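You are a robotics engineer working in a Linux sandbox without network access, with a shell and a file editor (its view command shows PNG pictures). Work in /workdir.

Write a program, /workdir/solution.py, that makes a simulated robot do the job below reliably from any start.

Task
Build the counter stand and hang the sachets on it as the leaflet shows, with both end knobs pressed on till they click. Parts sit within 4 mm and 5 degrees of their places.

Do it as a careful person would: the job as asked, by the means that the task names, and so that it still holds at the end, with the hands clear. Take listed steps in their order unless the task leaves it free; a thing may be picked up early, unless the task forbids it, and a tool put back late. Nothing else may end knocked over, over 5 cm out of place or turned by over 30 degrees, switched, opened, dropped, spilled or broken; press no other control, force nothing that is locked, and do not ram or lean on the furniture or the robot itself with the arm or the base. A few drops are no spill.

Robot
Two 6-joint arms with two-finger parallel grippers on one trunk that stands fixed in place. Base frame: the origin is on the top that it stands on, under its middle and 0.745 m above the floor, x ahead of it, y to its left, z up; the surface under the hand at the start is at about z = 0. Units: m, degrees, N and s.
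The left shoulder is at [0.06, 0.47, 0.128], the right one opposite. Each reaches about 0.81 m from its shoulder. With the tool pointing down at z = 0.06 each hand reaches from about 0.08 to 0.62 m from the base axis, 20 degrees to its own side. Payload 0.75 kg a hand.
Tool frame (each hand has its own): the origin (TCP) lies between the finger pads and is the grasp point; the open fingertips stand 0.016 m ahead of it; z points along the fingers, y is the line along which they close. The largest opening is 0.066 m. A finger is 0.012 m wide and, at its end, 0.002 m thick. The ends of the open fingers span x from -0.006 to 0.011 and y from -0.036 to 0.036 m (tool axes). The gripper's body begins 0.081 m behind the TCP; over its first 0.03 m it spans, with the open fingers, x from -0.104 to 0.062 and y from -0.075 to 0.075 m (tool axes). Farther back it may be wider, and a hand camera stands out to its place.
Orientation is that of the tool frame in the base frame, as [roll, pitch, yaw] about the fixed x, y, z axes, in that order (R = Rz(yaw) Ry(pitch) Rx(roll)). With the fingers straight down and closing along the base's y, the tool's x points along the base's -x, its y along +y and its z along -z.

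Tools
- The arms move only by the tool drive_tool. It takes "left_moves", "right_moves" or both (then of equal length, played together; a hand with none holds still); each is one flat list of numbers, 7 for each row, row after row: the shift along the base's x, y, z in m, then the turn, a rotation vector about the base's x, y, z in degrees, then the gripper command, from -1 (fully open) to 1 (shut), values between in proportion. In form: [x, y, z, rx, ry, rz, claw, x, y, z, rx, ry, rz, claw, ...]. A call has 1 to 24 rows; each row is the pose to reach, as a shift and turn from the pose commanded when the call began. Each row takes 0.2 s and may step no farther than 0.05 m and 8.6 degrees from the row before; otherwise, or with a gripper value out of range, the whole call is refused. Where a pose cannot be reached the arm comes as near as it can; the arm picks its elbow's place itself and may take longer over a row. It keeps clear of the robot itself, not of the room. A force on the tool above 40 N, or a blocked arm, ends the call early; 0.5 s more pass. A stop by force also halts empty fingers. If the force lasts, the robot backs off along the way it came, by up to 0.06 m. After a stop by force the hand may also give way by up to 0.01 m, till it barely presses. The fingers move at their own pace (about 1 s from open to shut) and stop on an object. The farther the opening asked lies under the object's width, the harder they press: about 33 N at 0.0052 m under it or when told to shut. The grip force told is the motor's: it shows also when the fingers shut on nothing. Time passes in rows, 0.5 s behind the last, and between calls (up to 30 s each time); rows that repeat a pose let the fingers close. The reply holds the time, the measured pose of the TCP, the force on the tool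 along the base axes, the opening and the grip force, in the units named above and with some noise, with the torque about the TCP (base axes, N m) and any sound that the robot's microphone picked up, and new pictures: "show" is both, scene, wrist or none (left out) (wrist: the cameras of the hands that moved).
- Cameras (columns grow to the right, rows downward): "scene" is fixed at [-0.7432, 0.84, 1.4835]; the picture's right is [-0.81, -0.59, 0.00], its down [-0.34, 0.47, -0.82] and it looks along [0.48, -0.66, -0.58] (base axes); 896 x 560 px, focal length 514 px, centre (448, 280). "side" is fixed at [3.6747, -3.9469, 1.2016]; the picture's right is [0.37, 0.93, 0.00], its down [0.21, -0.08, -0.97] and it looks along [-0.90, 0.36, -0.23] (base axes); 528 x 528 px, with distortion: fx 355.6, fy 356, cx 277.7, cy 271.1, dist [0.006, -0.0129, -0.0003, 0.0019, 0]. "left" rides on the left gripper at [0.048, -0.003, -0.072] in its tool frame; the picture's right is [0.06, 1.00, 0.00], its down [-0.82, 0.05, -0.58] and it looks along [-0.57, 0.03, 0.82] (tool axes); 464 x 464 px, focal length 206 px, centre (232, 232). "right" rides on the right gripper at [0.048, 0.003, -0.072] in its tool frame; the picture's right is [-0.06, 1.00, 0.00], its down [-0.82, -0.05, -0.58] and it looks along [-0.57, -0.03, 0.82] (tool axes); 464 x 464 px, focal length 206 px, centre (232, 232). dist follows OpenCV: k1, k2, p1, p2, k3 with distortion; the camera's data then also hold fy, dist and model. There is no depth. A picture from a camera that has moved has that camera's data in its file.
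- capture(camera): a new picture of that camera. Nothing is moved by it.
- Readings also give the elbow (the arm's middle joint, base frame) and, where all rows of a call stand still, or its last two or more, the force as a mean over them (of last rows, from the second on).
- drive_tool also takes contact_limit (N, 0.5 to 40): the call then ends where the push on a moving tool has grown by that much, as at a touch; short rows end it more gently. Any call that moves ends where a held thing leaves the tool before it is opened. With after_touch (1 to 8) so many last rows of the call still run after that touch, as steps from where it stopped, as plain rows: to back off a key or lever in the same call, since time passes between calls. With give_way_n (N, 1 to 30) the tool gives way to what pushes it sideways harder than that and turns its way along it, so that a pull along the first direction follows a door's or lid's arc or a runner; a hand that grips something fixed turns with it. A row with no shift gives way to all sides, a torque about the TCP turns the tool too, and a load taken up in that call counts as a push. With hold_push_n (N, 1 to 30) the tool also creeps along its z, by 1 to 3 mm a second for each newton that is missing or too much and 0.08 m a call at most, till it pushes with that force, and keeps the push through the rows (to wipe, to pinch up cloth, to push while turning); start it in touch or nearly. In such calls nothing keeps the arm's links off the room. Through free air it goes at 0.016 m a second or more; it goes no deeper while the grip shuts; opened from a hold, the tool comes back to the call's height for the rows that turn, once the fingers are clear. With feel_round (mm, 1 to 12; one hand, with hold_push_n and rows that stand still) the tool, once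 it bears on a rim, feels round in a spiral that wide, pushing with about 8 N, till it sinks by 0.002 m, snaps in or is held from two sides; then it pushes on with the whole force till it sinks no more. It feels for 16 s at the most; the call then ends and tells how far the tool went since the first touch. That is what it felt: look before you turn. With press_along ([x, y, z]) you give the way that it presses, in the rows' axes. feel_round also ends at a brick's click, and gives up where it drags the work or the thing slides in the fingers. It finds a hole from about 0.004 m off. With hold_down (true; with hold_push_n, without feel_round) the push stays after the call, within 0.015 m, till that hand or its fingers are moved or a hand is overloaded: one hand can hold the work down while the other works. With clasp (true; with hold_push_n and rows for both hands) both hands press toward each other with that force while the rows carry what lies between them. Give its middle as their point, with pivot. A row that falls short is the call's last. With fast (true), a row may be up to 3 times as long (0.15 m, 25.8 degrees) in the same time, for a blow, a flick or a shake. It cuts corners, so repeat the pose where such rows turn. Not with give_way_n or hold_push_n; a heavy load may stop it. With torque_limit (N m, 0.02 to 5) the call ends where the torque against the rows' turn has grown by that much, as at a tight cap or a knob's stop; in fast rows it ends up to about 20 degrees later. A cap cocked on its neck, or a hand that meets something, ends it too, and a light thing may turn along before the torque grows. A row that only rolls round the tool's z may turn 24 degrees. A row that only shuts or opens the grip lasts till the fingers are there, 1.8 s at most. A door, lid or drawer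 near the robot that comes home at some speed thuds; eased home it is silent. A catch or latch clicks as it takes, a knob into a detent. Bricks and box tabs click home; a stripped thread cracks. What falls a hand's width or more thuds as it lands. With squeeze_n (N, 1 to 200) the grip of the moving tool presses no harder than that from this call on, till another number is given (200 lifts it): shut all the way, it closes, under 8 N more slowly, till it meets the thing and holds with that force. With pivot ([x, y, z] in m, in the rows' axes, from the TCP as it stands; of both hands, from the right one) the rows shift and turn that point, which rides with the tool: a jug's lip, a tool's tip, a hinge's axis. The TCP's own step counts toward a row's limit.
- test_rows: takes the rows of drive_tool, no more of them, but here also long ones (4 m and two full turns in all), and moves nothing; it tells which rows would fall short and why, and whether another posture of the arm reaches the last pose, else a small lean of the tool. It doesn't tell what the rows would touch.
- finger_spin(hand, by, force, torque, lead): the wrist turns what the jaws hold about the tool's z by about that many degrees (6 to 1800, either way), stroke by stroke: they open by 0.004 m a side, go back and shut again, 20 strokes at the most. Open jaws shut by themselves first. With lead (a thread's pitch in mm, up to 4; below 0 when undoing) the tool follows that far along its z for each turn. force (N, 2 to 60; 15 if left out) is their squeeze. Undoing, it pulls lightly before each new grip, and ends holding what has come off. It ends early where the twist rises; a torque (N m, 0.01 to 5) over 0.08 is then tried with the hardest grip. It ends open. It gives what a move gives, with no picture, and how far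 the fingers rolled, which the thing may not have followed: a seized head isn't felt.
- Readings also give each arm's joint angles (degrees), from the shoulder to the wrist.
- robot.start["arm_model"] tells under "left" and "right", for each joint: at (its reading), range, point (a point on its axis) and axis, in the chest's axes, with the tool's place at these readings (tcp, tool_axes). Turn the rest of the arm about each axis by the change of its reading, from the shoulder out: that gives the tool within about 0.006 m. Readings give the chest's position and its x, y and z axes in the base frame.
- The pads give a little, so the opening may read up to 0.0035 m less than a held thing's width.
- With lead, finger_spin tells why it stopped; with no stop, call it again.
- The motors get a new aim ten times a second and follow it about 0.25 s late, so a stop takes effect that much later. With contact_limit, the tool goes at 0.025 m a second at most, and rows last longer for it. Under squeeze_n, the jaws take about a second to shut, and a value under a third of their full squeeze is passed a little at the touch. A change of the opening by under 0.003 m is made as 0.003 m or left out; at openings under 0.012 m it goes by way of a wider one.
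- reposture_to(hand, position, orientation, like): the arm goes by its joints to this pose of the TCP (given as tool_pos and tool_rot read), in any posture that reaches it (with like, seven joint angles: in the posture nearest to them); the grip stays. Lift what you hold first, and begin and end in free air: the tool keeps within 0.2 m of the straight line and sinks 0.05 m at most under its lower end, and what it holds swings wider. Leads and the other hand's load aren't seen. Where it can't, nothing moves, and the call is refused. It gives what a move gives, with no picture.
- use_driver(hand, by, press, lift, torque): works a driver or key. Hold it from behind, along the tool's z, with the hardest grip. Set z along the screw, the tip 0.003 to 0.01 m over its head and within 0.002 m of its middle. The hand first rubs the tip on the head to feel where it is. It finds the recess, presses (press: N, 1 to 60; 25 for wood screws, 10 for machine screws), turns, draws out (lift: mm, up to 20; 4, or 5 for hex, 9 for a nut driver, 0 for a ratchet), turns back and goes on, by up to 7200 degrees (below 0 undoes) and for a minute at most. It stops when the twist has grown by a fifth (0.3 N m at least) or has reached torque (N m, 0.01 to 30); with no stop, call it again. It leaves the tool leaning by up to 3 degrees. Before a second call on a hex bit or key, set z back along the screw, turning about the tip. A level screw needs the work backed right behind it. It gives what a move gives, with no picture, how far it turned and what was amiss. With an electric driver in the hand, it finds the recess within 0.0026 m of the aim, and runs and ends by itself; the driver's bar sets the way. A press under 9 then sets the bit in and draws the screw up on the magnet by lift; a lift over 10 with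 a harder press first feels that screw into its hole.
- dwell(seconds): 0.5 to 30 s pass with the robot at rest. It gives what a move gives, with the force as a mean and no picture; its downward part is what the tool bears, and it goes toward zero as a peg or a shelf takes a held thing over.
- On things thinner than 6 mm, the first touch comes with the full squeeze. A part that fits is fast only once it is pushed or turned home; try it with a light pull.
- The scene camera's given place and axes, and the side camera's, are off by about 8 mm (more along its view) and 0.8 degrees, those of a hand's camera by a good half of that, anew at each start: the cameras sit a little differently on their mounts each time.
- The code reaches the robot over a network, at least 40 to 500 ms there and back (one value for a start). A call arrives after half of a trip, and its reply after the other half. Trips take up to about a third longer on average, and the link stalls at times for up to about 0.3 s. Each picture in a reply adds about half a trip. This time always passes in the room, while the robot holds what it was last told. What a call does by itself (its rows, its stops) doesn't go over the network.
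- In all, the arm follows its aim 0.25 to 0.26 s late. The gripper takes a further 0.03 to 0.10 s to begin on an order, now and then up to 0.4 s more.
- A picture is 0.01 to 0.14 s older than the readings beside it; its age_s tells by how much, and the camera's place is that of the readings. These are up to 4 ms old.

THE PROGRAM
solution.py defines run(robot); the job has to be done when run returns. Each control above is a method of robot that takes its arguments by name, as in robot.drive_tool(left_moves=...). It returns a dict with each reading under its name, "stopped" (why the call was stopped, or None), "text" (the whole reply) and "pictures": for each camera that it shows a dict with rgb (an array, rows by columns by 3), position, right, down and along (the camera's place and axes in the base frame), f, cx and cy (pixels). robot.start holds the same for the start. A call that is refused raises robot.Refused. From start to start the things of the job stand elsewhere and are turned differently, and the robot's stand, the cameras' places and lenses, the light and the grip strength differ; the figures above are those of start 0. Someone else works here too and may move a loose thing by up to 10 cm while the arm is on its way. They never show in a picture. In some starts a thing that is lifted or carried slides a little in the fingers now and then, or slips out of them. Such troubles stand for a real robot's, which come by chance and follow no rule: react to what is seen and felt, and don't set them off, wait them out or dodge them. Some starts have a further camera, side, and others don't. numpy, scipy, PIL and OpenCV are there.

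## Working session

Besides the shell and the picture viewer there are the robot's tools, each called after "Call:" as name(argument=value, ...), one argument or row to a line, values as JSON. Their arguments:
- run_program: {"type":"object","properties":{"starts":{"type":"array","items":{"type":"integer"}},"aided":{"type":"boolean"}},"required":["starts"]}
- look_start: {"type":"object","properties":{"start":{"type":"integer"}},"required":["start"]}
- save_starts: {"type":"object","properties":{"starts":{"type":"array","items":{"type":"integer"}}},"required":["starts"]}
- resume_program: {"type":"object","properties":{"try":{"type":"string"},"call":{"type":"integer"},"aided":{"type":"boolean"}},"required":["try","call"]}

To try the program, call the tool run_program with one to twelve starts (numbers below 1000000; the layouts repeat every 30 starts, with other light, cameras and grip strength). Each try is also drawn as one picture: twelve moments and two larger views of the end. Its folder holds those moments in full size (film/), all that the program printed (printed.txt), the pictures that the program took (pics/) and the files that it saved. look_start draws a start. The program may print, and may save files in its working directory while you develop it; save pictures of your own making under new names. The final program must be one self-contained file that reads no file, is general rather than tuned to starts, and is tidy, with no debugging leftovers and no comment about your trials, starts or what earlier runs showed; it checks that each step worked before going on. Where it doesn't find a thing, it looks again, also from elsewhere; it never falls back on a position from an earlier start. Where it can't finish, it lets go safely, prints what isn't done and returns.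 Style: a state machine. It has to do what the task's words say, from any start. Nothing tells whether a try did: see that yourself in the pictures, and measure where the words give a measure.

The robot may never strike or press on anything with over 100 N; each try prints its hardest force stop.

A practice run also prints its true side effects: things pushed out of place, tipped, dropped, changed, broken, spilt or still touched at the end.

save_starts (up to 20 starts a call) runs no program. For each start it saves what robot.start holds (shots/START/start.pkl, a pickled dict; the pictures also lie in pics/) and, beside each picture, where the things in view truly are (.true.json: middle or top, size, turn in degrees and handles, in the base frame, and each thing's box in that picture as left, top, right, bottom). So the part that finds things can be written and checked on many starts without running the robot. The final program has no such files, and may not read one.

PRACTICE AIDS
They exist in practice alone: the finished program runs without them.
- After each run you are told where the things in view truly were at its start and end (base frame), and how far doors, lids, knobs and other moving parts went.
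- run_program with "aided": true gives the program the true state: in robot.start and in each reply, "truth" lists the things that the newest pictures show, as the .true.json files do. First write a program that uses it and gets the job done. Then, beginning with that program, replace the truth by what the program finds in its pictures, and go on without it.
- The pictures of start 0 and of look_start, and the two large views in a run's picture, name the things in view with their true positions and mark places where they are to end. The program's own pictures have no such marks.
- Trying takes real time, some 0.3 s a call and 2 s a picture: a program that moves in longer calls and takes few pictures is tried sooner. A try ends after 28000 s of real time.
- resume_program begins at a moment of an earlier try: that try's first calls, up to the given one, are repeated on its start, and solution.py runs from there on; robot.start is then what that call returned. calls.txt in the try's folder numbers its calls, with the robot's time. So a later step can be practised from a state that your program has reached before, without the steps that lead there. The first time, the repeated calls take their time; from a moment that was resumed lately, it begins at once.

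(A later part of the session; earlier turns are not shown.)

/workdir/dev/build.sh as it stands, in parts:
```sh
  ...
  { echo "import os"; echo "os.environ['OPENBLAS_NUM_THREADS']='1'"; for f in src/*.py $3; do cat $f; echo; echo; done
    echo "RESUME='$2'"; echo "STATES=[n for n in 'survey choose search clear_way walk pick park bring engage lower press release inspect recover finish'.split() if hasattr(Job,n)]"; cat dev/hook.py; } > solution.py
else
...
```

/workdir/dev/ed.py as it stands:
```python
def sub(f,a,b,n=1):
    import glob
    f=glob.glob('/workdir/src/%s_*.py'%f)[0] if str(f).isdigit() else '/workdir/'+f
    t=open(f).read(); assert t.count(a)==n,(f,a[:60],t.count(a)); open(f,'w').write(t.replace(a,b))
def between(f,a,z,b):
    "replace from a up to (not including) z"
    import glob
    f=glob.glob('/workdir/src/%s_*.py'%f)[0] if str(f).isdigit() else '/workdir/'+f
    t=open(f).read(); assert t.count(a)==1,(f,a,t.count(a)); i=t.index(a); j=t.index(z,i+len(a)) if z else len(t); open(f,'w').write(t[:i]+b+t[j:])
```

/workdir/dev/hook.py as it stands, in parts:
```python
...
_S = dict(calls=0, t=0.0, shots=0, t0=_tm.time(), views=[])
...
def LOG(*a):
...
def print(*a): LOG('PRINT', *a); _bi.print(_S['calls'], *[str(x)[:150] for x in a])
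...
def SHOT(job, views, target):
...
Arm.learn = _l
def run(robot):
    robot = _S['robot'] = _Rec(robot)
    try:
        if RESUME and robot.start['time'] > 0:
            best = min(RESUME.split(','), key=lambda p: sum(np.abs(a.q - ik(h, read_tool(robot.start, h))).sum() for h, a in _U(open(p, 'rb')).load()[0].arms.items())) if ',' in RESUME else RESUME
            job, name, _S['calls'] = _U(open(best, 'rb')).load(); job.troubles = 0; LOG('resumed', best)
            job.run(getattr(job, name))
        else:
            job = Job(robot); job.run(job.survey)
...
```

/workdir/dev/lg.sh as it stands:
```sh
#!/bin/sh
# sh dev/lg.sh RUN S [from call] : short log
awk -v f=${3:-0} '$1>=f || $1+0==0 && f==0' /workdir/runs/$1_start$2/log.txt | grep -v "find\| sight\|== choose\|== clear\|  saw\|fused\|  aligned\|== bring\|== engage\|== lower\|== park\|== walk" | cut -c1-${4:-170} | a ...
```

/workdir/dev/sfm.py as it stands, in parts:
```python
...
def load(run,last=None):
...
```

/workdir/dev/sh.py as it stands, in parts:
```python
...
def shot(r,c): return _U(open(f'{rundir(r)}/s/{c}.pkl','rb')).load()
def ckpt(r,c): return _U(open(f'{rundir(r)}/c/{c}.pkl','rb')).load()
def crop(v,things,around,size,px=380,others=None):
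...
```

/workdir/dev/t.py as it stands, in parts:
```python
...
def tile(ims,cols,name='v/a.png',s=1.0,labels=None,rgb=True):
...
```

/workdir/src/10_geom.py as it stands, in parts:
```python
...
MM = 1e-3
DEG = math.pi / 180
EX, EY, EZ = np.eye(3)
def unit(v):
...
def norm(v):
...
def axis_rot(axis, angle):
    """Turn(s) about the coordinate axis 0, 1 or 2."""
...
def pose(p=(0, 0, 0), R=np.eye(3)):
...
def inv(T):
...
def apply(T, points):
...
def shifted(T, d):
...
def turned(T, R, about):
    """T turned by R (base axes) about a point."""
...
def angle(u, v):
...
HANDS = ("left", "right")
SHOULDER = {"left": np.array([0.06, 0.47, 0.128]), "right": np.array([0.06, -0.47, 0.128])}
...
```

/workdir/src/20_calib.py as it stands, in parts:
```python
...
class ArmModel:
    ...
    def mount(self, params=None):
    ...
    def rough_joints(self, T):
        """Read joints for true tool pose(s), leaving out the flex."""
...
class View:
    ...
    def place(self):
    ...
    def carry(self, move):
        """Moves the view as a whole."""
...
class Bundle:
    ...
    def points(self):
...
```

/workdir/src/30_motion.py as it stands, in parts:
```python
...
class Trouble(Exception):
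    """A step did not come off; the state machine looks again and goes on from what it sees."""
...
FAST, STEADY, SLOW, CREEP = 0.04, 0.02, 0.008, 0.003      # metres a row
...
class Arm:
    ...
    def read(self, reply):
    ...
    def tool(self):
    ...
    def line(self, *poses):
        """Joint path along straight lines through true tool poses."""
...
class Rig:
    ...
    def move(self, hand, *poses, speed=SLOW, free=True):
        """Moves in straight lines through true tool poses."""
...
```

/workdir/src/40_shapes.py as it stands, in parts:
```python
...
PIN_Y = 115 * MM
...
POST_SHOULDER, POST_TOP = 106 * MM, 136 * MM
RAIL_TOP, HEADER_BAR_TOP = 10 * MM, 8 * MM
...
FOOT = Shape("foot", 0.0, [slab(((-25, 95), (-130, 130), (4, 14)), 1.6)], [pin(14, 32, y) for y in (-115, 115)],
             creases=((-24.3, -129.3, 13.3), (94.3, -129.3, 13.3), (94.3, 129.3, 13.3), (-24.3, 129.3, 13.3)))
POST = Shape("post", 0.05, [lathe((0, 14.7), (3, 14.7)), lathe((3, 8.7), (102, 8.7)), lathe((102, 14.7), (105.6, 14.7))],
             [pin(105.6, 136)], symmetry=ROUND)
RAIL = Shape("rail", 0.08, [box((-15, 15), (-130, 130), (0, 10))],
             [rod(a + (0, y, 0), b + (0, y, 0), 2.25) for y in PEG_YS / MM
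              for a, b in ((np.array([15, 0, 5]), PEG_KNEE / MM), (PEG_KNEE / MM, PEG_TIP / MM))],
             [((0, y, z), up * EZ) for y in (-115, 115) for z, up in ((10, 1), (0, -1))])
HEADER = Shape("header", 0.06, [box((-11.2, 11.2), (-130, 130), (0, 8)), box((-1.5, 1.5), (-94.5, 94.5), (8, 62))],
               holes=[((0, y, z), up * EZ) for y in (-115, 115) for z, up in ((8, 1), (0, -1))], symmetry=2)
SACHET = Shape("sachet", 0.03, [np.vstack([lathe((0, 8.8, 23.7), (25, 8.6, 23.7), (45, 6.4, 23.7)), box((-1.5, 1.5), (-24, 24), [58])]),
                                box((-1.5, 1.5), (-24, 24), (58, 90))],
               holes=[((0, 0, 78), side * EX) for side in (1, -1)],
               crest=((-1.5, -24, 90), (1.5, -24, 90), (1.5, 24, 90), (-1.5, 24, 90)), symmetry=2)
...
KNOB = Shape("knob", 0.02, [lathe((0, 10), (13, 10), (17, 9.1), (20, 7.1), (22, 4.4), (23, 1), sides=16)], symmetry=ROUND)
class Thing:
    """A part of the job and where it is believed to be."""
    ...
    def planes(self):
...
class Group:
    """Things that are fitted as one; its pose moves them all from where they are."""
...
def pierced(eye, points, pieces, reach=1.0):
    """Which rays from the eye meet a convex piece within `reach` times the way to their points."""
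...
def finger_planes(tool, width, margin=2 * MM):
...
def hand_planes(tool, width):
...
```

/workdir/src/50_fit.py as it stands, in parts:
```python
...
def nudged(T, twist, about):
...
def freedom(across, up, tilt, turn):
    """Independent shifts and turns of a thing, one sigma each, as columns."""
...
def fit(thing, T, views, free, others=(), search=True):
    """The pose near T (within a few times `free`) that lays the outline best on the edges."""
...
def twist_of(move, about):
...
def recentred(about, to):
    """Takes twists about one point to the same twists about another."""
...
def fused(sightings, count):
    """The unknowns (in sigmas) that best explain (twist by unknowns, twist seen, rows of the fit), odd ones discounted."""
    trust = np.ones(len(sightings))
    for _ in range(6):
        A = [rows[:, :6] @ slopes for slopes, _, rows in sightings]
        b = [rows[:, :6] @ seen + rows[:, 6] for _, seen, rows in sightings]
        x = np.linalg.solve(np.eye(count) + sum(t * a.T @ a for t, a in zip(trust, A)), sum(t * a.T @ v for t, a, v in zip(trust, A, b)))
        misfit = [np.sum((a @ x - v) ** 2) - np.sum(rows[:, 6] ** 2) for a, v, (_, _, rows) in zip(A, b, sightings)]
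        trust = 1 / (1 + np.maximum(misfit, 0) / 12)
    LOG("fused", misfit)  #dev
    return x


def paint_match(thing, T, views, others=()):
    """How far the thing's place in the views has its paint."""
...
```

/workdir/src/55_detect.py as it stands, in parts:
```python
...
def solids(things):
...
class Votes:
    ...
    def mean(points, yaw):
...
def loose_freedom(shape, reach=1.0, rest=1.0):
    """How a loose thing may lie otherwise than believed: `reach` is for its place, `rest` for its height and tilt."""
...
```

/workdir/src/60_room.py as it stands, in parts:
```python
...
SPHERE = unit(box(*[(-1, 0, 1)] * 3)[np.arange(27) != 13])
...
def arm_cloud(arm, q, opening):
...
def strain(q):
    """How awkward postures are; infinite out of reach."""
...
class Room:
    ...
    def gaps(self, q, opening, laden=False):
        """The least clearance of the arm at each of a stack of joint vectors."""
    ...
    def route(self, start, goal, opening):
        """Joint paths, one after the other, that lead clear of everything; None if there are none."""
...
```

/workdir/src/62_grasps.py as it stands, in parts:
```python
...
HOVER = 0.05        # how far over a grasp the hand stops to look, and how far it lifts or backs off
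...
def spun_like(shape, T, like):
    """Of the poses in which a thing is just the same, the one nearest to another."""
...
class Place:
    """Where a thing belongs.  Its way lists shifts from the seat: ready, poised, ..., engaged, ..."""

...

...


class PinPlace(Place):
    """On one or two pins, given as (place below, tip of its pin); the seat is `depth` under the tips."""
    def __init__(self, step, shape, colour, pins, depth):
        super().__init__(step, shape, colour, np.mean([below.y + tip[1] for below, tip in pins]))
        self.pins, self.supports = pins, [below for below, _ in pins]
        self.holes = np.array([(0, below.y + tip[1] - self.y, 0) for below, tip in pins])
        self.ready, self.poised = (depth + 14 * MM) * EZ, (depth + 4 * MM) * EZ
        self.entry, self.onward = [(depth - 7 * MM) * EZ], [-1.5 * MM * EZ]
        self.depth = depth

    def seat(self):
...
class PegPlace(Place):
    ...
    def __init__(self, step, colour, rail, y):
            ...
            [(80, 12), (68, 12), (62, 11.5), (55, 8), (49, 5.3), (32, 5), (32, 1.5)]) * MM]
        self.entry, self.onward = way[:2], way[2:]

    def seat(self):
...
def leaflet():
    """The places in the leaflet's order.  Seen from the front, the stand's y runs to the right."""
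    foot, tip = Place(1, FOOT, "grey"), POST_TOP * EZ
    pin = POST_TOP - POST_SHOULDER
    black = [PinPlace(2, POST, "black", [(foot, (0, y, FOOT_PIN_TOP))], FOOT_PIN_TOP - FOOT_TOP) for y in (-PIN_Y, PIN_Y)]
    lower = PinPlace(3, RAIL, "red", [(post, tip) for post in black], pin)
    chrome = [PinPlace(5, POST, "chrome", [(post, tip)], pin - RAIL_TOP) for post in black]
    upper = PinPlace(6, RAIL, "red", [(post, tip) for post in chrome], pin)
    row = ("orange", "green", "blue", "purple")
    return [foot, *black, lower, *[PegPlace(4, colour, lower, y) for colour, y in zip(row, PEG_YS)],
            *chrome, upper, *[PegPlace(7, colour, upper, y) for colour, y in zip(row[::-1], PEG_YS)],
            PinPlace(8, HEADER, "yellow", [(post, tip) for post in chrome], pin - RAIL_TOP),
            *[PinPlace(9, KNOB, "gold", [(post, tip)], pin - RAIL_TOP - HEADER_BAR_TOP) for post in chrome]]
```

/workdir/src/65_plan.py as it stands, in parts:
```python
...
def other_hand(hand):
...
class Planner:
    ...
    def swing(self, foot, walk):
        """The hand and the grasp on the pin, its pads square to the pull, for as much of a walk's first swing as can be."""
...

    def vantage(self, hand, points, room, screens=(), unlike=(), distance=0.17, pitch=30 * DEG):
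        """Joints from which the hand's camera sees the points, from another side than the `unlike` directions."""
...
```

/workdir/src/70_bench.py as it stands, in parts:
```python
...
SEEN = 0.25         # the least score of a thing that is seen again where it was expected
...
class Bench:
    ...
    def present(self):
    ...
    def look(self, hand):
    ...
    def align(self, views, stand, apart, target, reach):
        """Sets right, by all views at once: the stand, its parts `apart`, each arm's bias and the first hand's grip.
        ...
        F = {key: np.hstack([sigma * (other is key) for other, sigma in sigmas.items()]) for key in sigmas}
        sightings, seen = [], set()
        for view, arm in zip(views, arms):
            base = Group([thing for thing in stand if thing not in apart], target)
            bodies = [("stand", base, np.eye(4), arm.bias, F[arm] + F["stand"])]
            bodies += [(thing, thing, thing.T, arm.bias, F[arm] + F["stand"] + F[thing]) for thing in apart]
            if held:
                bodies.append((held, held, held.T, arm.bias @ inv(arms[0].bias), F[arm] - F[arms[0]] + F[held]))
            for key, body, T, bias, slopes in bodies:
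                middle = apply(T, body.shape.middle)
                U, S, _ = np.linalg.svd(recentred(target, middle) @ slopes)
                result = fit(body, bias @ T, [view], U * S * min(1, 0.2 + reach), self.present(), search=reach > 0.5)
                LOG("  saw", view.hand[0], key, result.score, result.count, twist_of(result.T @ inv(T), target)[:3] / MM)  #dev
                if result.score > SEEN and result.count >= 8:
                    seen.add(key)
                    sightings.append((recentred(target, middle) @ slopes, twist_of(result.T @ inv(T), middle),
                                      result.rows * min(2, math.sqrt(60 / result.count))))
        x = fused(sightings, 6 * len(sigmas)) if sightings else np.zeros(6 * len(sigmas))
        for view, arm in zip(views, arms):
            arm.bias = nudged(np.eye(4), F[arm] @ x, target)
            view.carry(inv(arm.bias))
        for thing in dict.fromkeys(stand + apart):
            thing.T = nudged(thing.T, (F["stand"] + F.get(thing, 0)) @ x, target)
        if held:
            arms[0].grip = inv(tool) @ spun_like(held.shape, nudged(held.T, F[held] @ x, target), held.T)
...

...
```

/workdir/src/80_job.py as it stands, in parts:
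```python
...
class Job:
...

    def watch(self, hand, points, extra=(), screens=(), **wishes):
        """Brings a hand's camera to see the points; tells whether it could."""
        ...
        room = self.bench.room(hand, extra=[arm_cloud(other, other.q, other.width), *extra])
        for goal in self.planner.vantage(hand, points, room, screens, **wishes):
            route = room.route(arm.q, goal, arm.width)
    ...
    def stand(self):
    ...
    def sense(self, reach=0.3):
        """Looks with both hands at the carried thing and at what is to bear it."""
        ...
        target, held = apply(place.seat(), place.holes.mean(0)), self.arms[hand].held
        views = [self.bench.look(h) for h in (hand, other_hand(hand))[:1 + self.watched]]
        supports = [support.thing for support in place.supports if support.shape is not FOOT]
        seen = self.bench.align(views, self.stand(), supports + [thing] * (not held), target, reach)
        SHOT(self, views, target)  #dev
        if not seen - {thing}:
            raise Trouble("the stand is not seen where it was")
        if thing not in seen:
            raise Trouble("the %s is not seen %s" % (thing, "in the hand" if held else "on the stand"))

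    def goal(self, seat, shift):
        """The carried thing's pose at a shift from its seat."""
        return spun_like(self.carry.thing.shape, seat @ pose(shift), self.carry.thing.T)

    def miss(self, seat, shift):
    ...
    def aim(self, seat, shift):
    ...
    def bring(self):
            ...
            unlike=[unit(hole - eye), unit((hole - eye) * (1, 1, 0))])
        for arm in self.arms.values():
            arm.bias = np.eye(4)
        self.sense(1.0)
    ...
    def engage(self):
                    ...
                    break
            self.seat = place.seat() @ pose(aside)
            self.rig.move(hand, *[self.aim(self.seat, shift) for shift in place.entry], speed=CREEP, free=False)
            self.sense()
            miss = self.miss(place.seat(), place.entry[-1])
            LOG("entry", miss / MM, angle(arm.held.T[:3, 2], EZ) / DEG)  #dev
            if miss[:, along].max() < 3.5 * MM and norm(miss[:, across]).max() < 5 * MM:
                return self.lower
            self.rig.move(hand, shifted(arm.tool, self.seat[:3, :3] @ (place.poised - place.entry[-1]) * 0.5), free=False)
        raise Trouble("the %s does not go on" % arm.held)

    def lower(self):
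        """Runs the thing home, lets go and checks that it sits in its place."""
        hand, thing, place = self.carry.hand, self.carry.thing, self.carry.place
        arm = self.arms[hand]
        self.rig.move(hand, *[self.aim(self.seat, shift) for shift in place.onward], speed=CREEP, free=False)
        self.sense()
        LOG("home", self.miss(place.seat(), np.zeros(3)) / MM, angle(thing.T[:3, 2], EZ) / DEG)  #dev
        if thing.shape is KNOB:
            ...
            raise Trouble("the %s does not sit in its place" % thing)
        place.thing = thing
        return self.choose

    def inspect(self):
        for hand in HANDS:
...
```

```bash
cd /workdir; cat > /tmp/a.py <<'E'
exec(open('/workdir/dev/sh.py').read().split("if __name__")[0])
ims=[]
for r,cs in (('019_1',(188,190)),('019_1',(225,227)),('019_9',(211,213)),('019_9',(251,253)),('019_9',(282,284))):
    T=None
    for c,reach in zip(cs,(1.3,.5)):
            D=shot(r,c); t=D['carry'].thing; V=D['views']; oth=solids(D['things'])
            t.T=D['carry'].stance if T is None else T
            t.T=turned(t.T,swing(t.T[:3,2],EZ),t.middle)
            f=fit(t,t.T,V,loose_freedom(SACHET,reach,.3),oth); T=f.T
            print(r,c,'%.2f'%f.score,f.count,'%.2f'%paint_match(t,f.T,V,oth),np.round(apply(inv(t.T)@f.T,(0,0,80*MM))/MM-(0,0,80),1),'%.1f'%(angle(f.T[:3,2],EZ)/DEG),'z %.1f'%(f.T[2,3]/MM), np.round(apply(inv(f.T),V[0].eye)/MM))
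            t.T=f.T; ims.append(crop(V[0],[t],apply(t.T,(0,0,.07)),0.04,300,others=oth))
tile(ims[::2]+ims[1::2],5)
E
python /tmp/a.py
```

```text
019_1 188 0.59 72 0.79 [ 0.5 -0.5  0. ] 0.6 z -0.4 [ -1. -59. 202.]
019_1 190 0.66 71 0.72 [-0.3  0.3 -0. ] 0.6 z -0.4 [ -0. -63. 176.]
019_1 225 0.47 74 0.92 [-0.1  0.1  0.5] 1.0 z 7.5 [ -0.  26. 204.]
019_1 227 0.54 73 0.94 [0.2 0.4 0.3] 0.6 z 7.8 [  3.  32. 175.]
019_9 211 0.48 71 0.89 [-0.1 -1.9  0. ] 0.4 z 4.8 [  5.  29. 202.]
019_9 213 0.49 69 0.78 [-0.3  0.6 -0.2] 0.9 z 4.5 [ 11.  32. 176.]
019_9 251 0.51 76 0.73 [0.8 1.3 0.1] 0.8 z 5.1 [  9.  25. 202.]
019_9 253 0.35 75 0.90 [-0.3  1.1 -0.3] 0.5 z 4.8 [ -1.  27. 176.]
019_9 282 0.53 63 0.96 [-6.   2.   0.2] 0.9 z 7.1 [ 11. -62. 204.]
019_9 284 0.61 71 0.92 [0.9 0.7 0.2] 1.0 z 7.3 [  7. -61. 181.]
```

View /workdir/v/a.png

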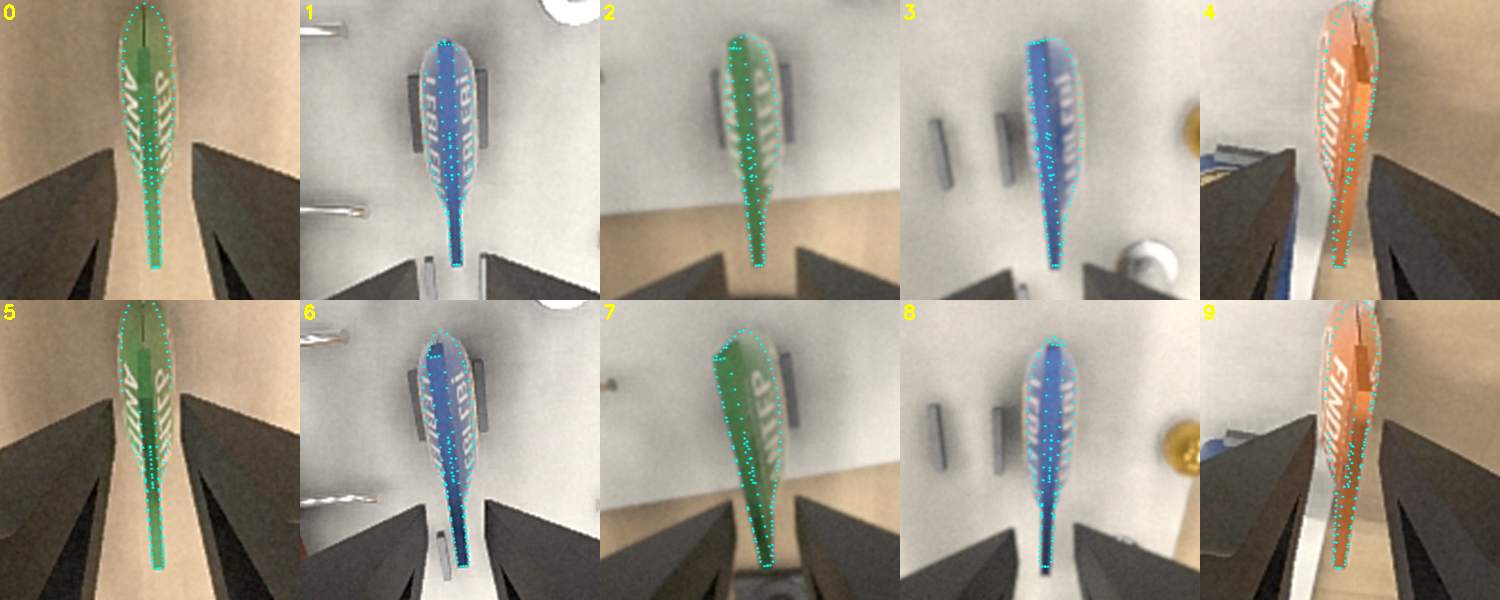

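Call:
resume_program(
  try="019_start1",
  call=223,
)

```text
start 1: the program ran to its end; ended at 591 s after 118 calls; force stops 0; side effects: none; picture: runs/020_start1/film.png
truly, at the start (base frame, m): stand foot middle [0.32, -0.019, 0.016], turned 23.0 degrees; post middle [0.251, 0.177, 0.076], turned 127.0 degrees; post middle [0.287, -0.179, 0.076], turned 162.0 degrees; peg rail middle [0.421, 0.3, 0.015], turned -90.0 degrees; hazelnut sachet middle [0.331, 0.264, 0.053], turned -90.0 degrees; pistachio sachet middle [0.166, -0.205, 0.009], turned -31.0 degrees; chickpea sachet middle [0.299, 0.429, 0.053], turned 81.0 degrees; raisin sachet middle [0.331, -0.418, 0.053], turned -90.0 degrees; post middle [0.243, 0.241, 0.076], turned 175.0 degrees; post middle [0.285, -0.385, 0.076], turned 98.0 degrees; peg rail middle [0.405, -0.282, 0.015], turned -92.0 degrees; raisin sachet middle [0.331, 0.336, 0.053], turned -90.0 degrees; chickpea sachet middle [0.331, -0.346, 0.053], turned -90.0 degrees; pistachio sachet middle [0.235, -0.388, 0.053], turned -121.0 degrees; hazelnut sachet middle [0.299, 0.199, 0.053], turned -98.0 degrees; header sign middle [0.488, -0.31, 0.039], turned -90.0 degrees
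truly, at the end (base frame, m): stand foot middle [0.237, -0.004, 0.016], turned -87.0 degrees; post middle [0.266, 0.112, 0.082], turned 128.0 degrees; post middle [0.277, -0.117, 0.082], turned 173.0 degrees; peg rail middle [0.248, -0.003, 0.126], turned -87.0 degrees; hazelnut sachet middle [0.235, 0.089, 0.09], turned -87.0 degrees; pistachio sachet middle [0.24, 0.027, 0.09], turned 90.0 degrees; chickpea sachet middle [0.301, 0.431, 0.053], turned 81.0 degrees; raisin sachet middle [0.244, -0.097, 0.09], turned -88.0 degrees; post middle [0.266, 0.113, 0.199], turned 174.0 degrees; post middle [0.285, -0.385, 0.076], turned 98.0 degrees; peg rail middle [0.405, -0.282, 0.015], turned -92.0 degrees; raisin sachet middle [0.332, 0.338, 0.053], turned -90.0 degrees; chickpea sachet middle [0.241, -0.035, 0.09], turned -89.0 degrees; pistachio sachet middle [0.235, -0.388, 0.053], turned -121.0 degrees; hazelnut sachet middle [0.3, 0.201, 0.053], turned -98.0 degrees; header sign middle [0.488, -0.31, 0.039], turned -90.0 degrees
341 Trouble: the chrome post does not sit in its place
```

```bash
cd /workdir; sh dev/lg.sh 020 1; tail -22 runs/020_start1/log.txt | cut -c1-200; ls runs/020_start1/s | sort -n | tail -8
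```

```text
223 0 resumed /workdir/runs/019_start1/c/223.pkl
223 0 == pick right blue sachet step 4, blue sachet lean 0 cost 1.10 230 grip 1.40 3.00 [-0.1 0.8 0.2]; p [0.2 1.5 0.3] 0.44; p [0.1 1.1 0.9] 0.07; p [0.4 1.4 1.7] 0.08; p [0.2 1.2 0.2] 0.19; 253 entry [0.3 -1.4 -0.3] 0.24; 256 home [0.5 -0.2 -0.6] 0.11; 260 left [-0.1 -0.5 -0.8] 0.17 -1.12;
260 459 == pick left orange sachet step 4, orange sachet lean 0 cost 1.20 267 grip 1.40 3.00 [0.9 0.1 0.8]; p [-1.8 -1.9 0.3] 0.74; p [-0.4 -0.5 0.5] 0.64; 285 entry [-0.2 -0.7 0.7] 0.34; 288 home [0.7 -0.6 0.2] 0.14; 292 left [0.7 -0.1 1.0] 0.86 0.36;
292 509 == pick right purple sachet step 4, purple sachet lean 12 cost 1.39 298 grip 1.70 3.00 [0.2 0.2 -0.2]; p [-0.4 0.7 -0.4] 0.24; 308 entry [0.3 0.4 0.1] 0.15; 310 home [0.2 1.1 -0.1] 0.41; 313 left [-0.1 -0.2 0.5] 0.94 -0.62;
313 548 == pick left chrome post step 5, chrome post lean 15 cost 0.10 319 grip 9.00 9.00 [0.2 -0.8 0.6]; p [-0.3 0.5 -0.5] 0.14; 334 entry [-0.3 -1.0 -0.0] 0.50; 337 home [-0.3 -1.8 2.6] 0.27; 341 left [9.1 3.5 2.8] 0.02 -0.00;
341 591 PRINT Trouble: the chrome post does not sit in its place
341 591 END real 624.09 cpu 6.26
334 583 entry [-0.3 -1.0 -0.0] 0.50
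334 583 == lower
337 586   saw l stand 0.66 92 [0.1 0.2 -0.2]
337 586   saw l black post 0.11 20 [-0.1 0.2 -0.4]
337 586   saw l chrome post 0.54 32 [-0.5 0.4 0.1]
337 586   saw r stand 0.73 96 [0.6 -0.2 -0.7]
337 586   saw r black post 0.21 8 [0.5 -0.3 -0.8]
337 586   saw r chrome post 0.42 22 [-0.0 0.5 0.0]
337 586 fused [0.7 -1.9 -0.0 -0.3]
337 586   aligned stand [0.1 -0.0 0.0] left [0.0 -0.0 -0.8] right [0.5 -0.3 -0.6] black post [0.0 0.0 0.0] chrome post [-0.8 0.7 0.3]
337 586 home [-0.3 -1.8 2.6] 0.27
341 591   saw l stand 0.70 91 [-0.8 0.5 -0.4]
341 591   saw l black post 0.38 23 [-10.2 -4.8 -0.7]
341 591   saw l chrome post 0.52 57 [-1.1 0.0 -1.4]
341 591   saw r stand 0.74 94 [0.4 -0.2 -1.0]
341 591   saw r black post 0.40 6 [-0.1 -0.9 -0.6]
341 591   saw r chrome post 0.42 32 [0.1 0.6 -0.4]
341 591 fused [3.8 10.1 0.5 0.3 -0.2]
341 591   aligned stand [-0.4 -0.1 0.0] left [-0.6 0.0 -1.3] right [0.5 -0.0 -0.7] black post [-9.3 -4.8 0.1] chrome post [-0.2 0.5 0.3]
341 591 left [9.1 3.5 2.8] 0.02 -0.00
341 591 PRINT Trouble: the chrome post does not sit in its place
341 591 END real 624.09 cpu 6.26
317.pkl
321.pkl
326.pkl
328.pkl
331.pkl
334.pkl
337.pkl
341.pkl
```

```bash
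cd /workdir; python dev/sh.py 020_1 331 334 337 341 -z 0.07
```

```text
(no output)
```

View /workdir/v/a.png

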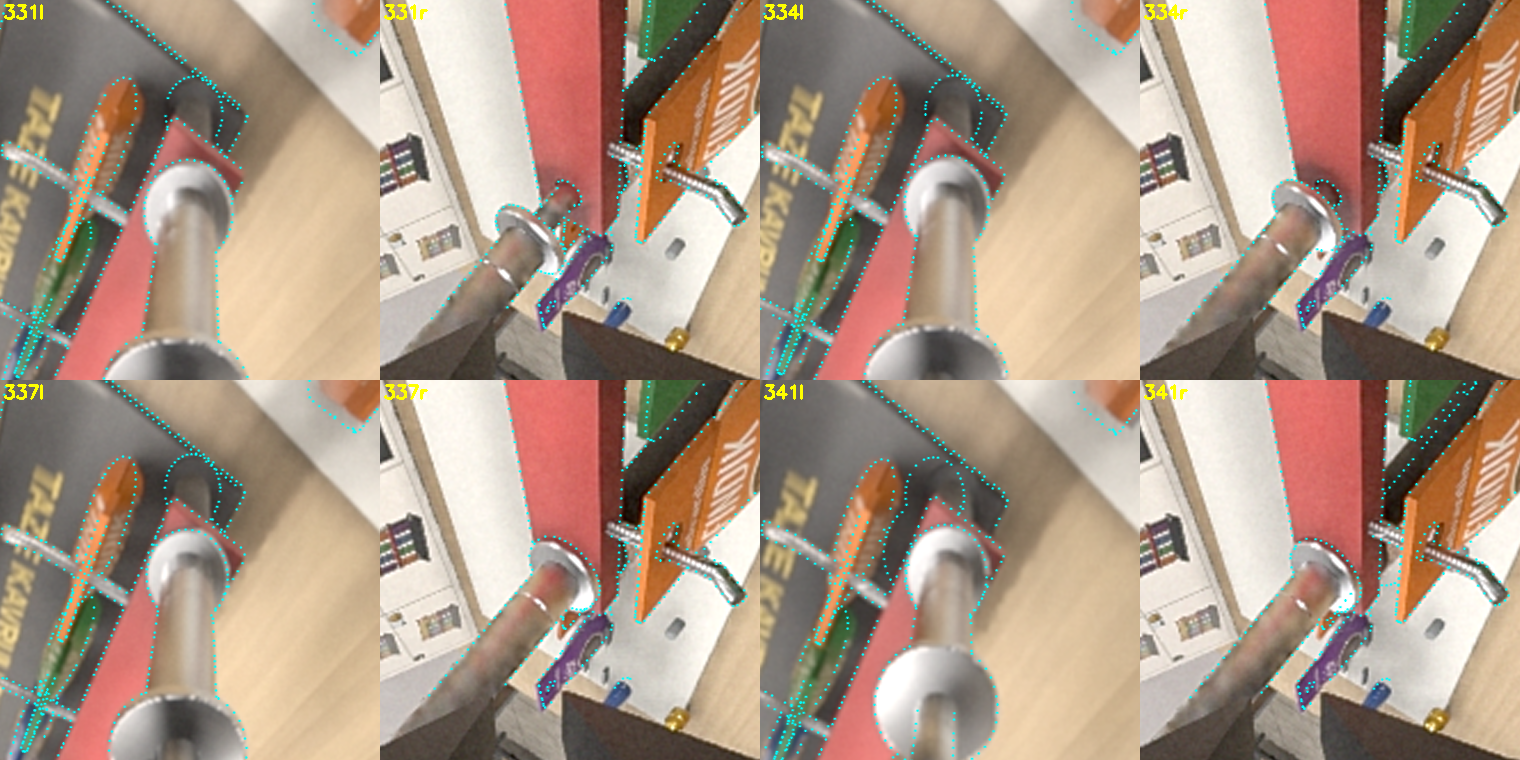

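```bash
cd /workdir; cat > /tmp/e.py <<'E'
exec(open('dev/ed.py').read())
sub(62,'''    chrome = [PinPlace(5, POST, "chrome", [(post, tip)], pin - RAIL_TOP) for post in black]
''','''    tips = [(0, y, pin) for y in (-PIN_Y, PIN_Y)]       # of the pins that stand out of a rail
    chrome = [PinPlace(5, POST, "chrome", [(lower, tip)], pin - RAIL_TOP) for tip in tips]
''')
sub(62,'''    upper = PinPlace(6, RAIL, "red", [(post, tip) for post in chrome], pin)
''','''    upper = PinPlace(6, RAIL, "red", [(post, POST_TOP * EZ) for post in chrome], pin)
    header = PinPlace(8, HEADER, "yellow", [(upper, tip) for tip in tips], pin - RAIL_TOP)
''')
sub(62,'''[(post, tip) for post in black], pin)''','''[(post, POST_TOP * EZ) for post in black], pin)''')
sub(62,'''    foot, tip = Place(1, FOOT, "grey"), POST_TOP * EZ
    pin = POST_TOP - POST_SHOULDER
''','''    foot, pin = Place(1, FOOT, "grey"), POST_TOP - POST_SHOULDER
''')
sub(62,'''            PinPlace(8, HEADER, "yellow", [(post, tip) for post in chrome], pin - RAIL_TOP),
            *[PinPlace(9, KNOB, "gold", [(post, tip)], pin - RAIL_TOP - HEADER_BAR_TOP) for post in chrome]]''','''            header, *[PinPlace(9, KNOB, "gold", [(header, tip - RAIL_TOP * EZ)], pin - RAIL_TOP - HEADER_BAR_TOP) for tip in tips]]''')
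sub(62,"self.pins, self.supports = pins, [below for below, _ in pins]","self.pins, self.supports = pins, list(dict.fromkeys(below for below, _ in pins))")
between(70,'''        sightings, seen = [], set()
''','''        for view, arm in zip(views, arms):
            arm.bias = nudged(''','''        base = Group([thing for thing in stand if thing not in apart], target)
        bodies = [("stand", base, np.eye(4), view, arm.bias, F[arm] + F["stand"]) for view, arm in zip(views, arms)]
        bodies += [(thing, thing, thing.T, view, arm.bias, F[arm] + F["stand"] + F[thing]) for thing in apart for view, arm in zip(views, arms)]
        bodies += [(held, held, held.T, view, arm.bias @ inv(arms[0].bias), F[arm] - F[arms[0]] + F[held])
                   for view, arm in zip(views[::-1], arms[::-1]) if held]
        sightings, seen = [], set()
        x, spread = fused(sightings, 6 * len(sigmas))
        for key, body, T, view, bias, slopes in bodies:
            middle = apply(T, body.shape.middle)
            slopes = recentred(target, middle) @ slopes
            U, S, _ = np.linalg.svd(slopes @ spread @ slopes.T + freedom(0.7 * MM, 0.7 * MM, 0.2 * DEG, 0.2 * DEG) ** 2)
            guess = nudged(T, slopes @ x, middle) if key != "stand" and reach > 0.5 else bias @ T
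            free = U * np.sqrt(S) * min(1, 0.2 + reach)
            result = fit(body, guess, [view], free, self.present(), search=reach > 0.5)
            odd = norm(np.linalg.solve(free, twist_of(result.T @ inv(guess), middle)))
            LOG("  saw", view.hand[0], key, result.score, result.count, twist_of(result.T @ inv(T), target)[:3] / MM, odd)  #dev
            if result.score > SEEN + 0.03 * max(odd - 3, 0) and result.count >= 8:
                seen.add(key)
                sightings.append((slopes, twist_of(result.T @ inv(T), middle), result.rows * min(2, math.sqrt(60 / result.count))))
                x, spread = fused(sightings, 6 * len(sigmas))
''')
sub(50,'''    """The unknowns (in sigmas) that best explain (twist by unknowns, twist seen, rows of the fit), odd ones discounted."""
    trust = np.ones(len(sightings))
    for _ in range(6):
        A = [rows[:, :6] @ slopes for slopes, _, rows in sightings]
        b = [rows[:, :6] @ seen + rows[:, 6] for _, seen, rows in sightings]
        x = np.linalg.solve(np.eye(count) + sum(t * a.T @ a for t, a in zip(trust, A)), sum(t * a.T @ v for t, a, v in zip(trust, A, b)))
''','''    """The unknowns (in sigmas) that best explain the sightings, odd ones discounted, and their covariance.

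    A sighting is the twist by each unknown, the twist that was seen and the rows of its fit."""
    A = [rows[:, :6] @ slopes for slopes, _, rows in sightings]
    b = [rows[:, :6] @ seen + rows[:, 6] for _, seen, rows in sightings]
    trust = np.ones(len(sightings))
    for _ in range(6):
        spread = np.linalg.inv(np.eye(count) + sum(t * a.T @ a for t, a in zip(trust, A)))
        x = spread @ sum((t * a.T @ v for t, a, v in zip(trust, A, b)), np.zeros(count))
''')
sub(50,'''    LOG("fused", misfit)  #dev
    return x
''','''    return x, spread
''')
sub(80,'''        place.thing = thing
        return self.choose

    def inspect''','''        thing.T, place.thing = spun_like(thing.shape, thing.T, place.seat()), thing
        return self.choose

    def inspect''')
sub('dev/hook.py',"job.troubles = 0; LOG('resumed', best)","job.troubles = 0; LOG('resumed', best); _renew(job)")
sub('dev/hook.py',"def run(robot):","""def _renew(job):
    new = leaflet(); old = job.places
    for n, o in zip(new, old): n.thing = o.thing
    if job.carry and job.carry.place: job.carry = job.carry._replace(place=new[old.index(job.carry.place)])
    job.places = new
    fresh = Job(_S['robot'])
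    for a, b in ((job, fresh), (job.bench, fresh.bench), (job.rig, fresh.rig), (job.planner, fresh.planner), *[(job.arms[h], fresh.arms[h]) for h in HANDS], *[(t, Thing(t.shape, t.colour, t.T)) for t in job.bench.things]):
        for k, v in vars(b).items(): vars(a).setdefault(k, v)
def run(robot):""")
sub('dev/hook.py',"    fresh = Job(_S['robot'])","    class R: start = _pk.load(open('/workdir/shots/0/start.pkl', 'rb')); Refused = KeyError\n    fresh = Job(R)")
E
python /tmp/e.py; head -3 runs/020_start1/calls.txt; tail -2 runs/020_start1/calls.txt;  sh dev/build.sh dev /workdir/runs/020_start1/c/313.pkl
```

```text
1 2.7 s drive_tool
2 3.6 s reposture_to
3 4.5 s reposture_to
340 590.9 s capture
341 591.1 s capture
2449 solution.py
```

Call:
resume_program(
  try="020_start1",
  call=313,
)

```text
start 1: the program ran to its end; ended at 674 s after 82 calls; force stops 0; side effects: cs rail1 is still touched; picture: runs/021_start1/film.png
truly, at the start (base frame, m): stand foot middle [0.32, -0.019, 0.016], turned 23.0 degrees; post middle [0.251, 0.177, 0.076], turned 127.0 degrees; post middle [0.287, -0.179, 0.076], turned 162.0 degrees; peg rail middle [0.421, 0.3, 0.015], turned -90.0 degrees; hazelnut sachet middle [0.331, 0.264, 0.053], turned -90.0 degrees; pistachio sachet middle [0.166, -0.205, 0.009], turned -31.0 degrees; chickpea sachet middle [0.299, 0.429, 0.053], turned 81.0 degrees; raisin sachet middle [0.331, -0.418, 0.053], turned -90.0 degrees; post middle [0.243, 0.241, 0.076], turned 175.0 degrees; post middle [0.285, -0.385, 0.076], turned 98.0 degrees; peg rail middle [0.405, -0.282, 0.015], turned -92.0 degrees; raisin sachet middle [0.331, 0.336, 0.053], turned -90.0 degrees; chickpea sachet middle [0.331, -0.346, 0.053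], turned -90.0 degrees; pistachio sachet middle [0.235, -0.388, 0.053], turned -121.0 degrees; hazelnut sachet middle [0.299, 0.199, 0.053], turned -98.0 degrees; header sign middle [0.488, -0.31, 0.039], turned -90.0 degrees
truly, at the end (base frame, m): stand foot middle [0.237, -0.004, 0.016], turned -87.0 degrees; post middle [0.266, 0.112, 0.082], turned 128.0 degrees; post middle [0.277, -0.117, 0.082], turned 173.0 degrees; peg rail middle [0.248, -0.003, 0.126], turned -87.0 degrees; hazelnut sachet middle [0.235, 0.089, 0.09], turned -87.0 degrees; pistachio sachet middle [0.24, 0.027, 0.09], turned 91.0 degrees; chickpea sachet middle [0.301, 0.431, 0.053], turned 81.0 degrees; raisin sachet middle [0.242, -0.097, 0.09], turned -88.0 degrees; post middle [0.266, 0.112, 0.199], turned 172.0 degrees; post middle [0.277, -0.117, 0.199], turned 144.0 degrees; peg rail middle [0.246, -0.004, 0.261], turned -88.0 degrees; raisin sachet middle [0.332, 0.338, 0.053], turned -90.0 degrees; chickpea sachet middle [0.24, -0.035, 0.09], turned -89.0 degrees; pistachio sachet middle [0.235, -0.388, 0.053], turned -121.0 degrees; hazelnut sachet middle [0.3, 0.201, 0.053], turned -98.0 degrees; header sign middle [0.488, -0.31, 0.039], turned -90.0 degrees
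395 Trouble: the red rail is not seen in the hand
```

```bash
cd /workdir; sh dev/lg.sh 021 1; tail -12 runs/021_start1/log.txt | cut -c1-200
```

```text
313 0 resumed /workdir/runs/020_start1/c/313.pkl
313 0 == pick left chrome post step 5, chrome post lean 15 cost 0.10 319 grip 9.00 9.00 [-0.0 -0.8 1.0]; p [0.3 -0.0 0.1] 0.14; 333 entry [0.1 -0.7 -0.4] 0.37; 336 home [0.4 -1.4 1.6] 0.49; 340 left [0.3 -1.2 1.6] 0.26 -0.00;
340 586 == pick right chrome post step 5, chrome post lean 15 cost 0.10 347 grip 9.00 9.00 [-0.2 -0.1 -0.1]; p [0.4 -1.1 -0.5] 0.31; p [0.3 -0.2 -0.1] 0.06; 365 entry [-0.2 -0.5 -0.3] 0.07; 368 home [0.1 -0.0 2.8] 0.78; 372 left [0.2 -0.1 1.1] 0.55 -0.00;
372 631 == pick right red rail step 6, red rail lean 15 cost 0.29 378 grip 29.40 30.00 [0.0 -0.3 -0.5]; p [1.1 -0.4 -6.2 1.2 -0.4 -4.2] 0.53; p [-0.6 1.0 -0.5 -0.1 1.0 0.6] 0.48; p [-0.1 0.2 -0.8 0.4 0.2 -0.6] 0.37; 393 entry [0.1 0.2 1.7 1.0 0.2 3.4] 0.59;
395 673 PRINT Trouble: the red rail is not seen in the hand
395 673 END real 350.28 cpu 8.29
393 670   saw r chrome post 0.00 0 [0.6 -0.1 0.2] 0.00
393 670   saw r red rail 0.51 50 [0.0 0.1 0.5] 1.81
393 670   aligned stand [0.1 -0.0 0.0] right [0.7 -0.2 0.1] chrome post [0.0 0.0 0.0] chrome post [0.0 0.0 0.0] red rail [0.1 -0.1 0.6]
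393 670 entry [0.1 0.2 1.7 1.0 0.2 3.4] 0.59
393 670 == lower
395 673   saw r stand 0.72 45 [1.1 -0.6 -0.1] 0.65
395 673   saw r chrome post 0.00 0 [0.7 -0.2 0.1] 0.00
395 673   saw r chrome post 0.00 0 [0.7 -0.2 0.1] 0.00
395 673   saw r red rail 0.15 50 [0.2 -0.4 -0.2] 1.14
395 673   aligned stand [0.2 -0.1 0.0] right [1.1 -0.5 -0.2] chrome post [0.0 0.0 0.0] chrome post [0.0 0.0 0.0] red rail [0.0 0.0 0.0]
395 673 PRINT Trouble: the red rail is not seen in the hand
395 673 END real 350.28 cpu 8.29
```

```bash
cd /workdir; ls runs/021_start1/s | sort -n | tail -8 | tr '\n' ' '; python dev/sh.py 021_1 380 383 391 393 395 2>&1 | tail -3; awk '$1>=380 && $1<=385' runs/021_start1/log.txt | cut -c1-160
```

```text
380.pkl 384.pkl 385.pkl 387.pkl 389.pkl 391.pkl 393.pkl 395.pkl     def shot(r,c): return _U(open(f'{rundir(r)}/s/{c}.pkl','rb')).load()
                             ~~~~^^^^^^^^^^^^^^^^^^^^^^^^^^^^^^^
FileNotFoundError: [Errno 2] No such file or directory: '/workdir/runs/021_start1/s/383.pkl'
380 645 sight red rail 0.82 50 0.99 [0.4 0.3 0.2] 0.79
380 645 == bring
384 659   saw r stand 0.84 43 [-2.4 -0.1 -0.0] 1.33
384 659   saw r chrome post 0.00 0 [-2.8 -0.1 -0.1] 0.00
384 659   saw r chrome post 0.00 0 [-2.8 -0.1 -0.1] 0.00
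384 659   saw r red rail 0.75 49 [0.2 0.5 -0.1] 0.31
384 659   aligned stand [-1.8 -0.0 0.0] right [-1.0 -0.0 -0.1] chrome post [0.0 0.0 0.0] chrome post [0.0 0.0 0.0] red rail [0.2 0.5 -0.1]
385 659   saw r stand 0.81 47 [-1.7 -0.1 -0.0] 0.70
385 659   saw r chrome post 0.00 0 [-1.3 -0.2 -0.0] 0.00
385 659   saw r chrome post 0.00 0 [-1.3 -0.2 -0.0] 0.00
385 659   saw r red rail 0.76 50 [0.0 0.0 -0.0] 0.07
385 659   aligned stand [-0.5 -0.1 0.0] right [-0.8 -0.1 -0.0] chrome post [0.0 0.0 0.0] chrome post [0.0 0.0 0.0] red rail [0.1 0.0 -0.0]
385 659 == engage
```

```bash
cd /workdir; python dev/sh.py 021_1 384 391 393 395; cat > /tmp/a.py <<'E'
exec(open('/workdir/dev/sh.py').read().split("if __name__")[0])
job,name,_=ckpt('021_1',385)
print(name,job.watched,[np.round(a.tool[:3,3]/MM) for a in job.arms.values()], np.round(job.arms['right'].tool[:3,:3],2))
hand, thing, place = job.carry.hand, job.carry.thing, job.carry.place
arm, seat = job.arms[hand], place.seat()
eye = (arm.tool @ arm.model.mount())[:3, 3]
holes = apply(seat @ pose(place.poised), place.holes)
print(eye,holes,(holes - eye) @ (arm.tool @ arm.model.mount())[:3, 2])
o=job.arms['left']; final=job.carry.goal @ inv(arm.grip)
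way = arm.line(arm.tool, final, shifted(final, HOVER * job.carry.goal[:3, :3] @ arm.grasp.back))
room=job.bench.room('left',extra=[arm_cloud(arm,arm.q,arm.width),arm_cloud(arm, way[::3], arm.grasp.opening)])
for hole in holes:
    G=job.planner.vantage('left',hole+12*MM*SPHERE,room); print(len(G),[room.route(o.q,g,o.width) is not None for g in G],room.gaps(o.q[None],o.width))
E
python /tmp/a.py
```

```text
engage False [array([269., 392., 282.]), array([275., -10., 306.])] [[ 0.02 -1.    0.  ]
 [-0.97 -0.02  0.26]
 [-0.26 -0.01 -0.97]]
[ 0.275 -0.073  0.361] [[ 0.271  0.109  0.273]
 [ 0.276 -0.121  0.273]] [0.197 0.021]
4 [True, True, True, True] [0.044]
4 [False, False, False, False] [0.044]
```

View /workdir/v/a.png

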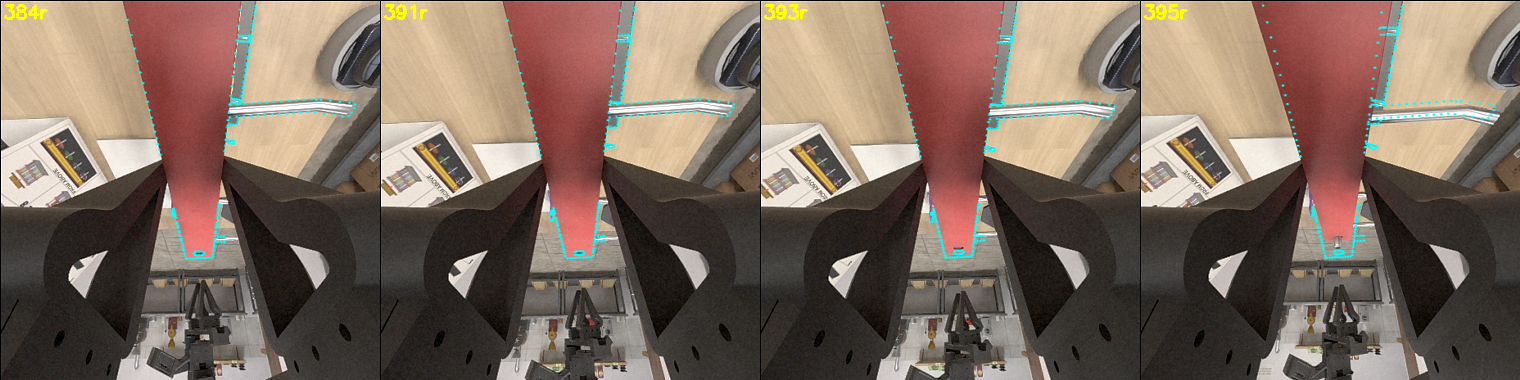

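```bash
cd /workdir; cat > /tmp/e.py <<'E'
exec(open('dev/ed.py').read())
between(65,'    def vantage(','','''    def vantage(self, hand, target, points, room, screens=(), unlike=(), distance=0.17, pitch=30 * DEG):
        """Joints, the best first, from which the hand's camera faces the target and sees the points.

        It should look from another side than along the `unlike` directions."""
        arm, mount = self.arms[hand], self.arms[hand].model.mount()
        far, down, around, roll = (a.ravel() for a in np.meshgrid(
            distance * np.array([0.85, 1.05, 1.3, 1.6]), np.radians([12, 25, 38, 52, 68]),
            np.arange(24) * 15 * DEG, np.arange(8) * 45 * DEG))
        axes = axis_rot(2, around) @ axis_rot(1, math.pi / 2 + down) @ axis_rot(2, roll)
        sights, R = axes[..., 2], axes @ axis_rot(1, 14 * DEG)
        eyes = target - far[:, None] * sights
        tools = pose(eyes - R @ mount[:3, 3], R)
        q = arm.model.rough_joints(tools)
        cost = (strain(q) + 3 * np.log(far / distance) ** 2 + 4 * (far - distance) + 2 * (down - pitch) ** 2
                + 0.12 * np.nan_to_num(np.abs(q - arm.q)).sum(1))
        for sight in unlike:
            cost = cost + 2 * (sights @ sight) ** 4
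        order = [k for k in np.argsort(cost)[:600] if cost[k] < np.inf]
        gaps = room.gaps(q[order], arm.opening) if order else []
        plans = []
        for k, clearance in [(k, clearance) for k, clearance in zip(order, gaps) if clearance > 0.018][:150]:
            ahead = apply(inv(tools[k] @ mount), points)
            unseen = ((np.abs(ahead[:, :2]).max(1) > ahead[:, 2]) | pierced(eyes[k], points, list(screens), 0.9)
                      | pierced(eyes[k], points, finger_planes(tools[k], arm.opening)))
            plans.append((cost[k] + 3.5 * unseen.mean() + 30 * max(0.035 - clearance, 0), k))
        goals = []
        for _, k in sorted(plans):
            if len(goals) < 6 and all(np.abs(q[k] - goal)[:3].max() > 6 * DEG for goal in goals):
                goals.append(q[k])
        return goals
''')
sub(80,"def watch(self, hand, points, extra=()","def watch(self, hand, target, points, extra=()")
sub(80,"self.planner.vantage(hand, points, room","self.planner.vantage(hand, target, points, room")
between(80,'''        eye = (arm.tool @ arm.model.mount())[:3, 3]
''','''        for arm in self.arms.values():
            arm.bias''','''        holes = sorted(apply(seat @ pose(place.poised), place.holes), key=lambda hole: norm(hole - SHOULDER[other_hand(hand)]))
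        sight = holes[0] - (arm.tool @ arm.model.mount())[:3, 3]
        self.watched = self.watch(
            other_hand(hand), 0.8 * holes[0] + 0.2 * holes[-1], np.vstack([hole + 12 * MM * SPHERE for hole in holes[:1] + holes]),
            [arm_cloud(arm, way[::3], arm.grasp.opening)],
            hand_planes(arm.tool, arm.width) + [planes for other in self.bench.present() if other is not thing for planes in other.planes()],
            unlike=[unit(sight), unit(sight * (1, 1, 0))])
''')
between(80,'''        views = [self.bench.look(h) for h in (hand''','''    def goal(self''','''        supports = [support.thing for support in place.supports if support.shape is not FOOT]
        for reach in (reach, 1.2, 2.5):
            views = [self.bench.look(h) for h in (hand, other_hand(hand))[:1 + self.watched]]
            seen = self.bench.align(views, self.stand(), supports + [thing] * (not held), target, reach)
            SHOT(self, views, target)  #dev
            if thing in seen and len(seen) > 1:
                return
        if not seen - {thing}:
            raise Trouble("the stand is not seen where it was")
        raise Trouble("the %s is not seen %s" % (thing, "in the hand" if held else "on the stand"))

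''')
between(80,'''            self.seat = place.seat() @ pose(aside)
''','''    def lower(self):''','''            self.seat = place.seat() @ pose(aside)
            for depth, stage in enumerate(place.entry):
                self.rig.move(hand, *[self.aim(self.seat, shift) for shift in stage], speed=CREEP, free=False)
                self.sense()
                miss = self.miss(place.seat(), stage[-1])
                LOG("entry", miss / MM, angle(arm.held.T[:3, 2], EZ) / DEG)  #dev
                if miss[:, along].max() > 3.5 * MM or norm(miss[:, across]).max() > 5 * MM:
                    break
            else:
                return self.lower
            way = [shift for stage in place.entry[:depth + 1] for shift in stage][-2::-1] + [place.poised]
            self.rig.move(hand, *[shifted(self.aim(self.seat, shift), -self.seat[:3, along] * miss[:, along].mean() / 2) for shift in way],
                          speed=CREEP, free=False)
            self.sense(0.6)
        raise Trouble("the %s does not go on" % arm.held)

''')
sub(62,'''        self.entry, self.onward = [(depth - 7 * MM) * EZ], [-1.5 * MM * EZ]
''','''        self.entry = [[(depth - sunk) * EZ] for sunk in (7 * MM, 15 * MM) if sunk < depth - 4 * MM]
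        self.onward = [-1.5 * MM * EZ]
''')
sub(62,"self.entry, self.onward = way[:2], way[2:]","self.entry, self.onward = [way[:2]], way[2:]")
sub(62,'''Its way lists shifts from the seat: ready, poised, ..., engaged, ..."""''','''Its way in is given as shifts from the seat: ready, poised, the stages of the entry, onward."""''')
sub(80,'''            self.rig.move(hand, *[shifted(self.aim(self.seat, shift), -self.seat[:3, along] * miss[:, along].mean() / 2) for shift in way],
                          speed=CREEP, free=False)
''','''            self.rig.move(hand, *[self.aim(self.seat, shift) for shift in way], speed=CREEP, free=False)
''')
E
python /tmp/e.py; sh dev/build.sh dev /workdir/runs/021_start1/c/372.pkl
```

```text
2468 solution.py
```

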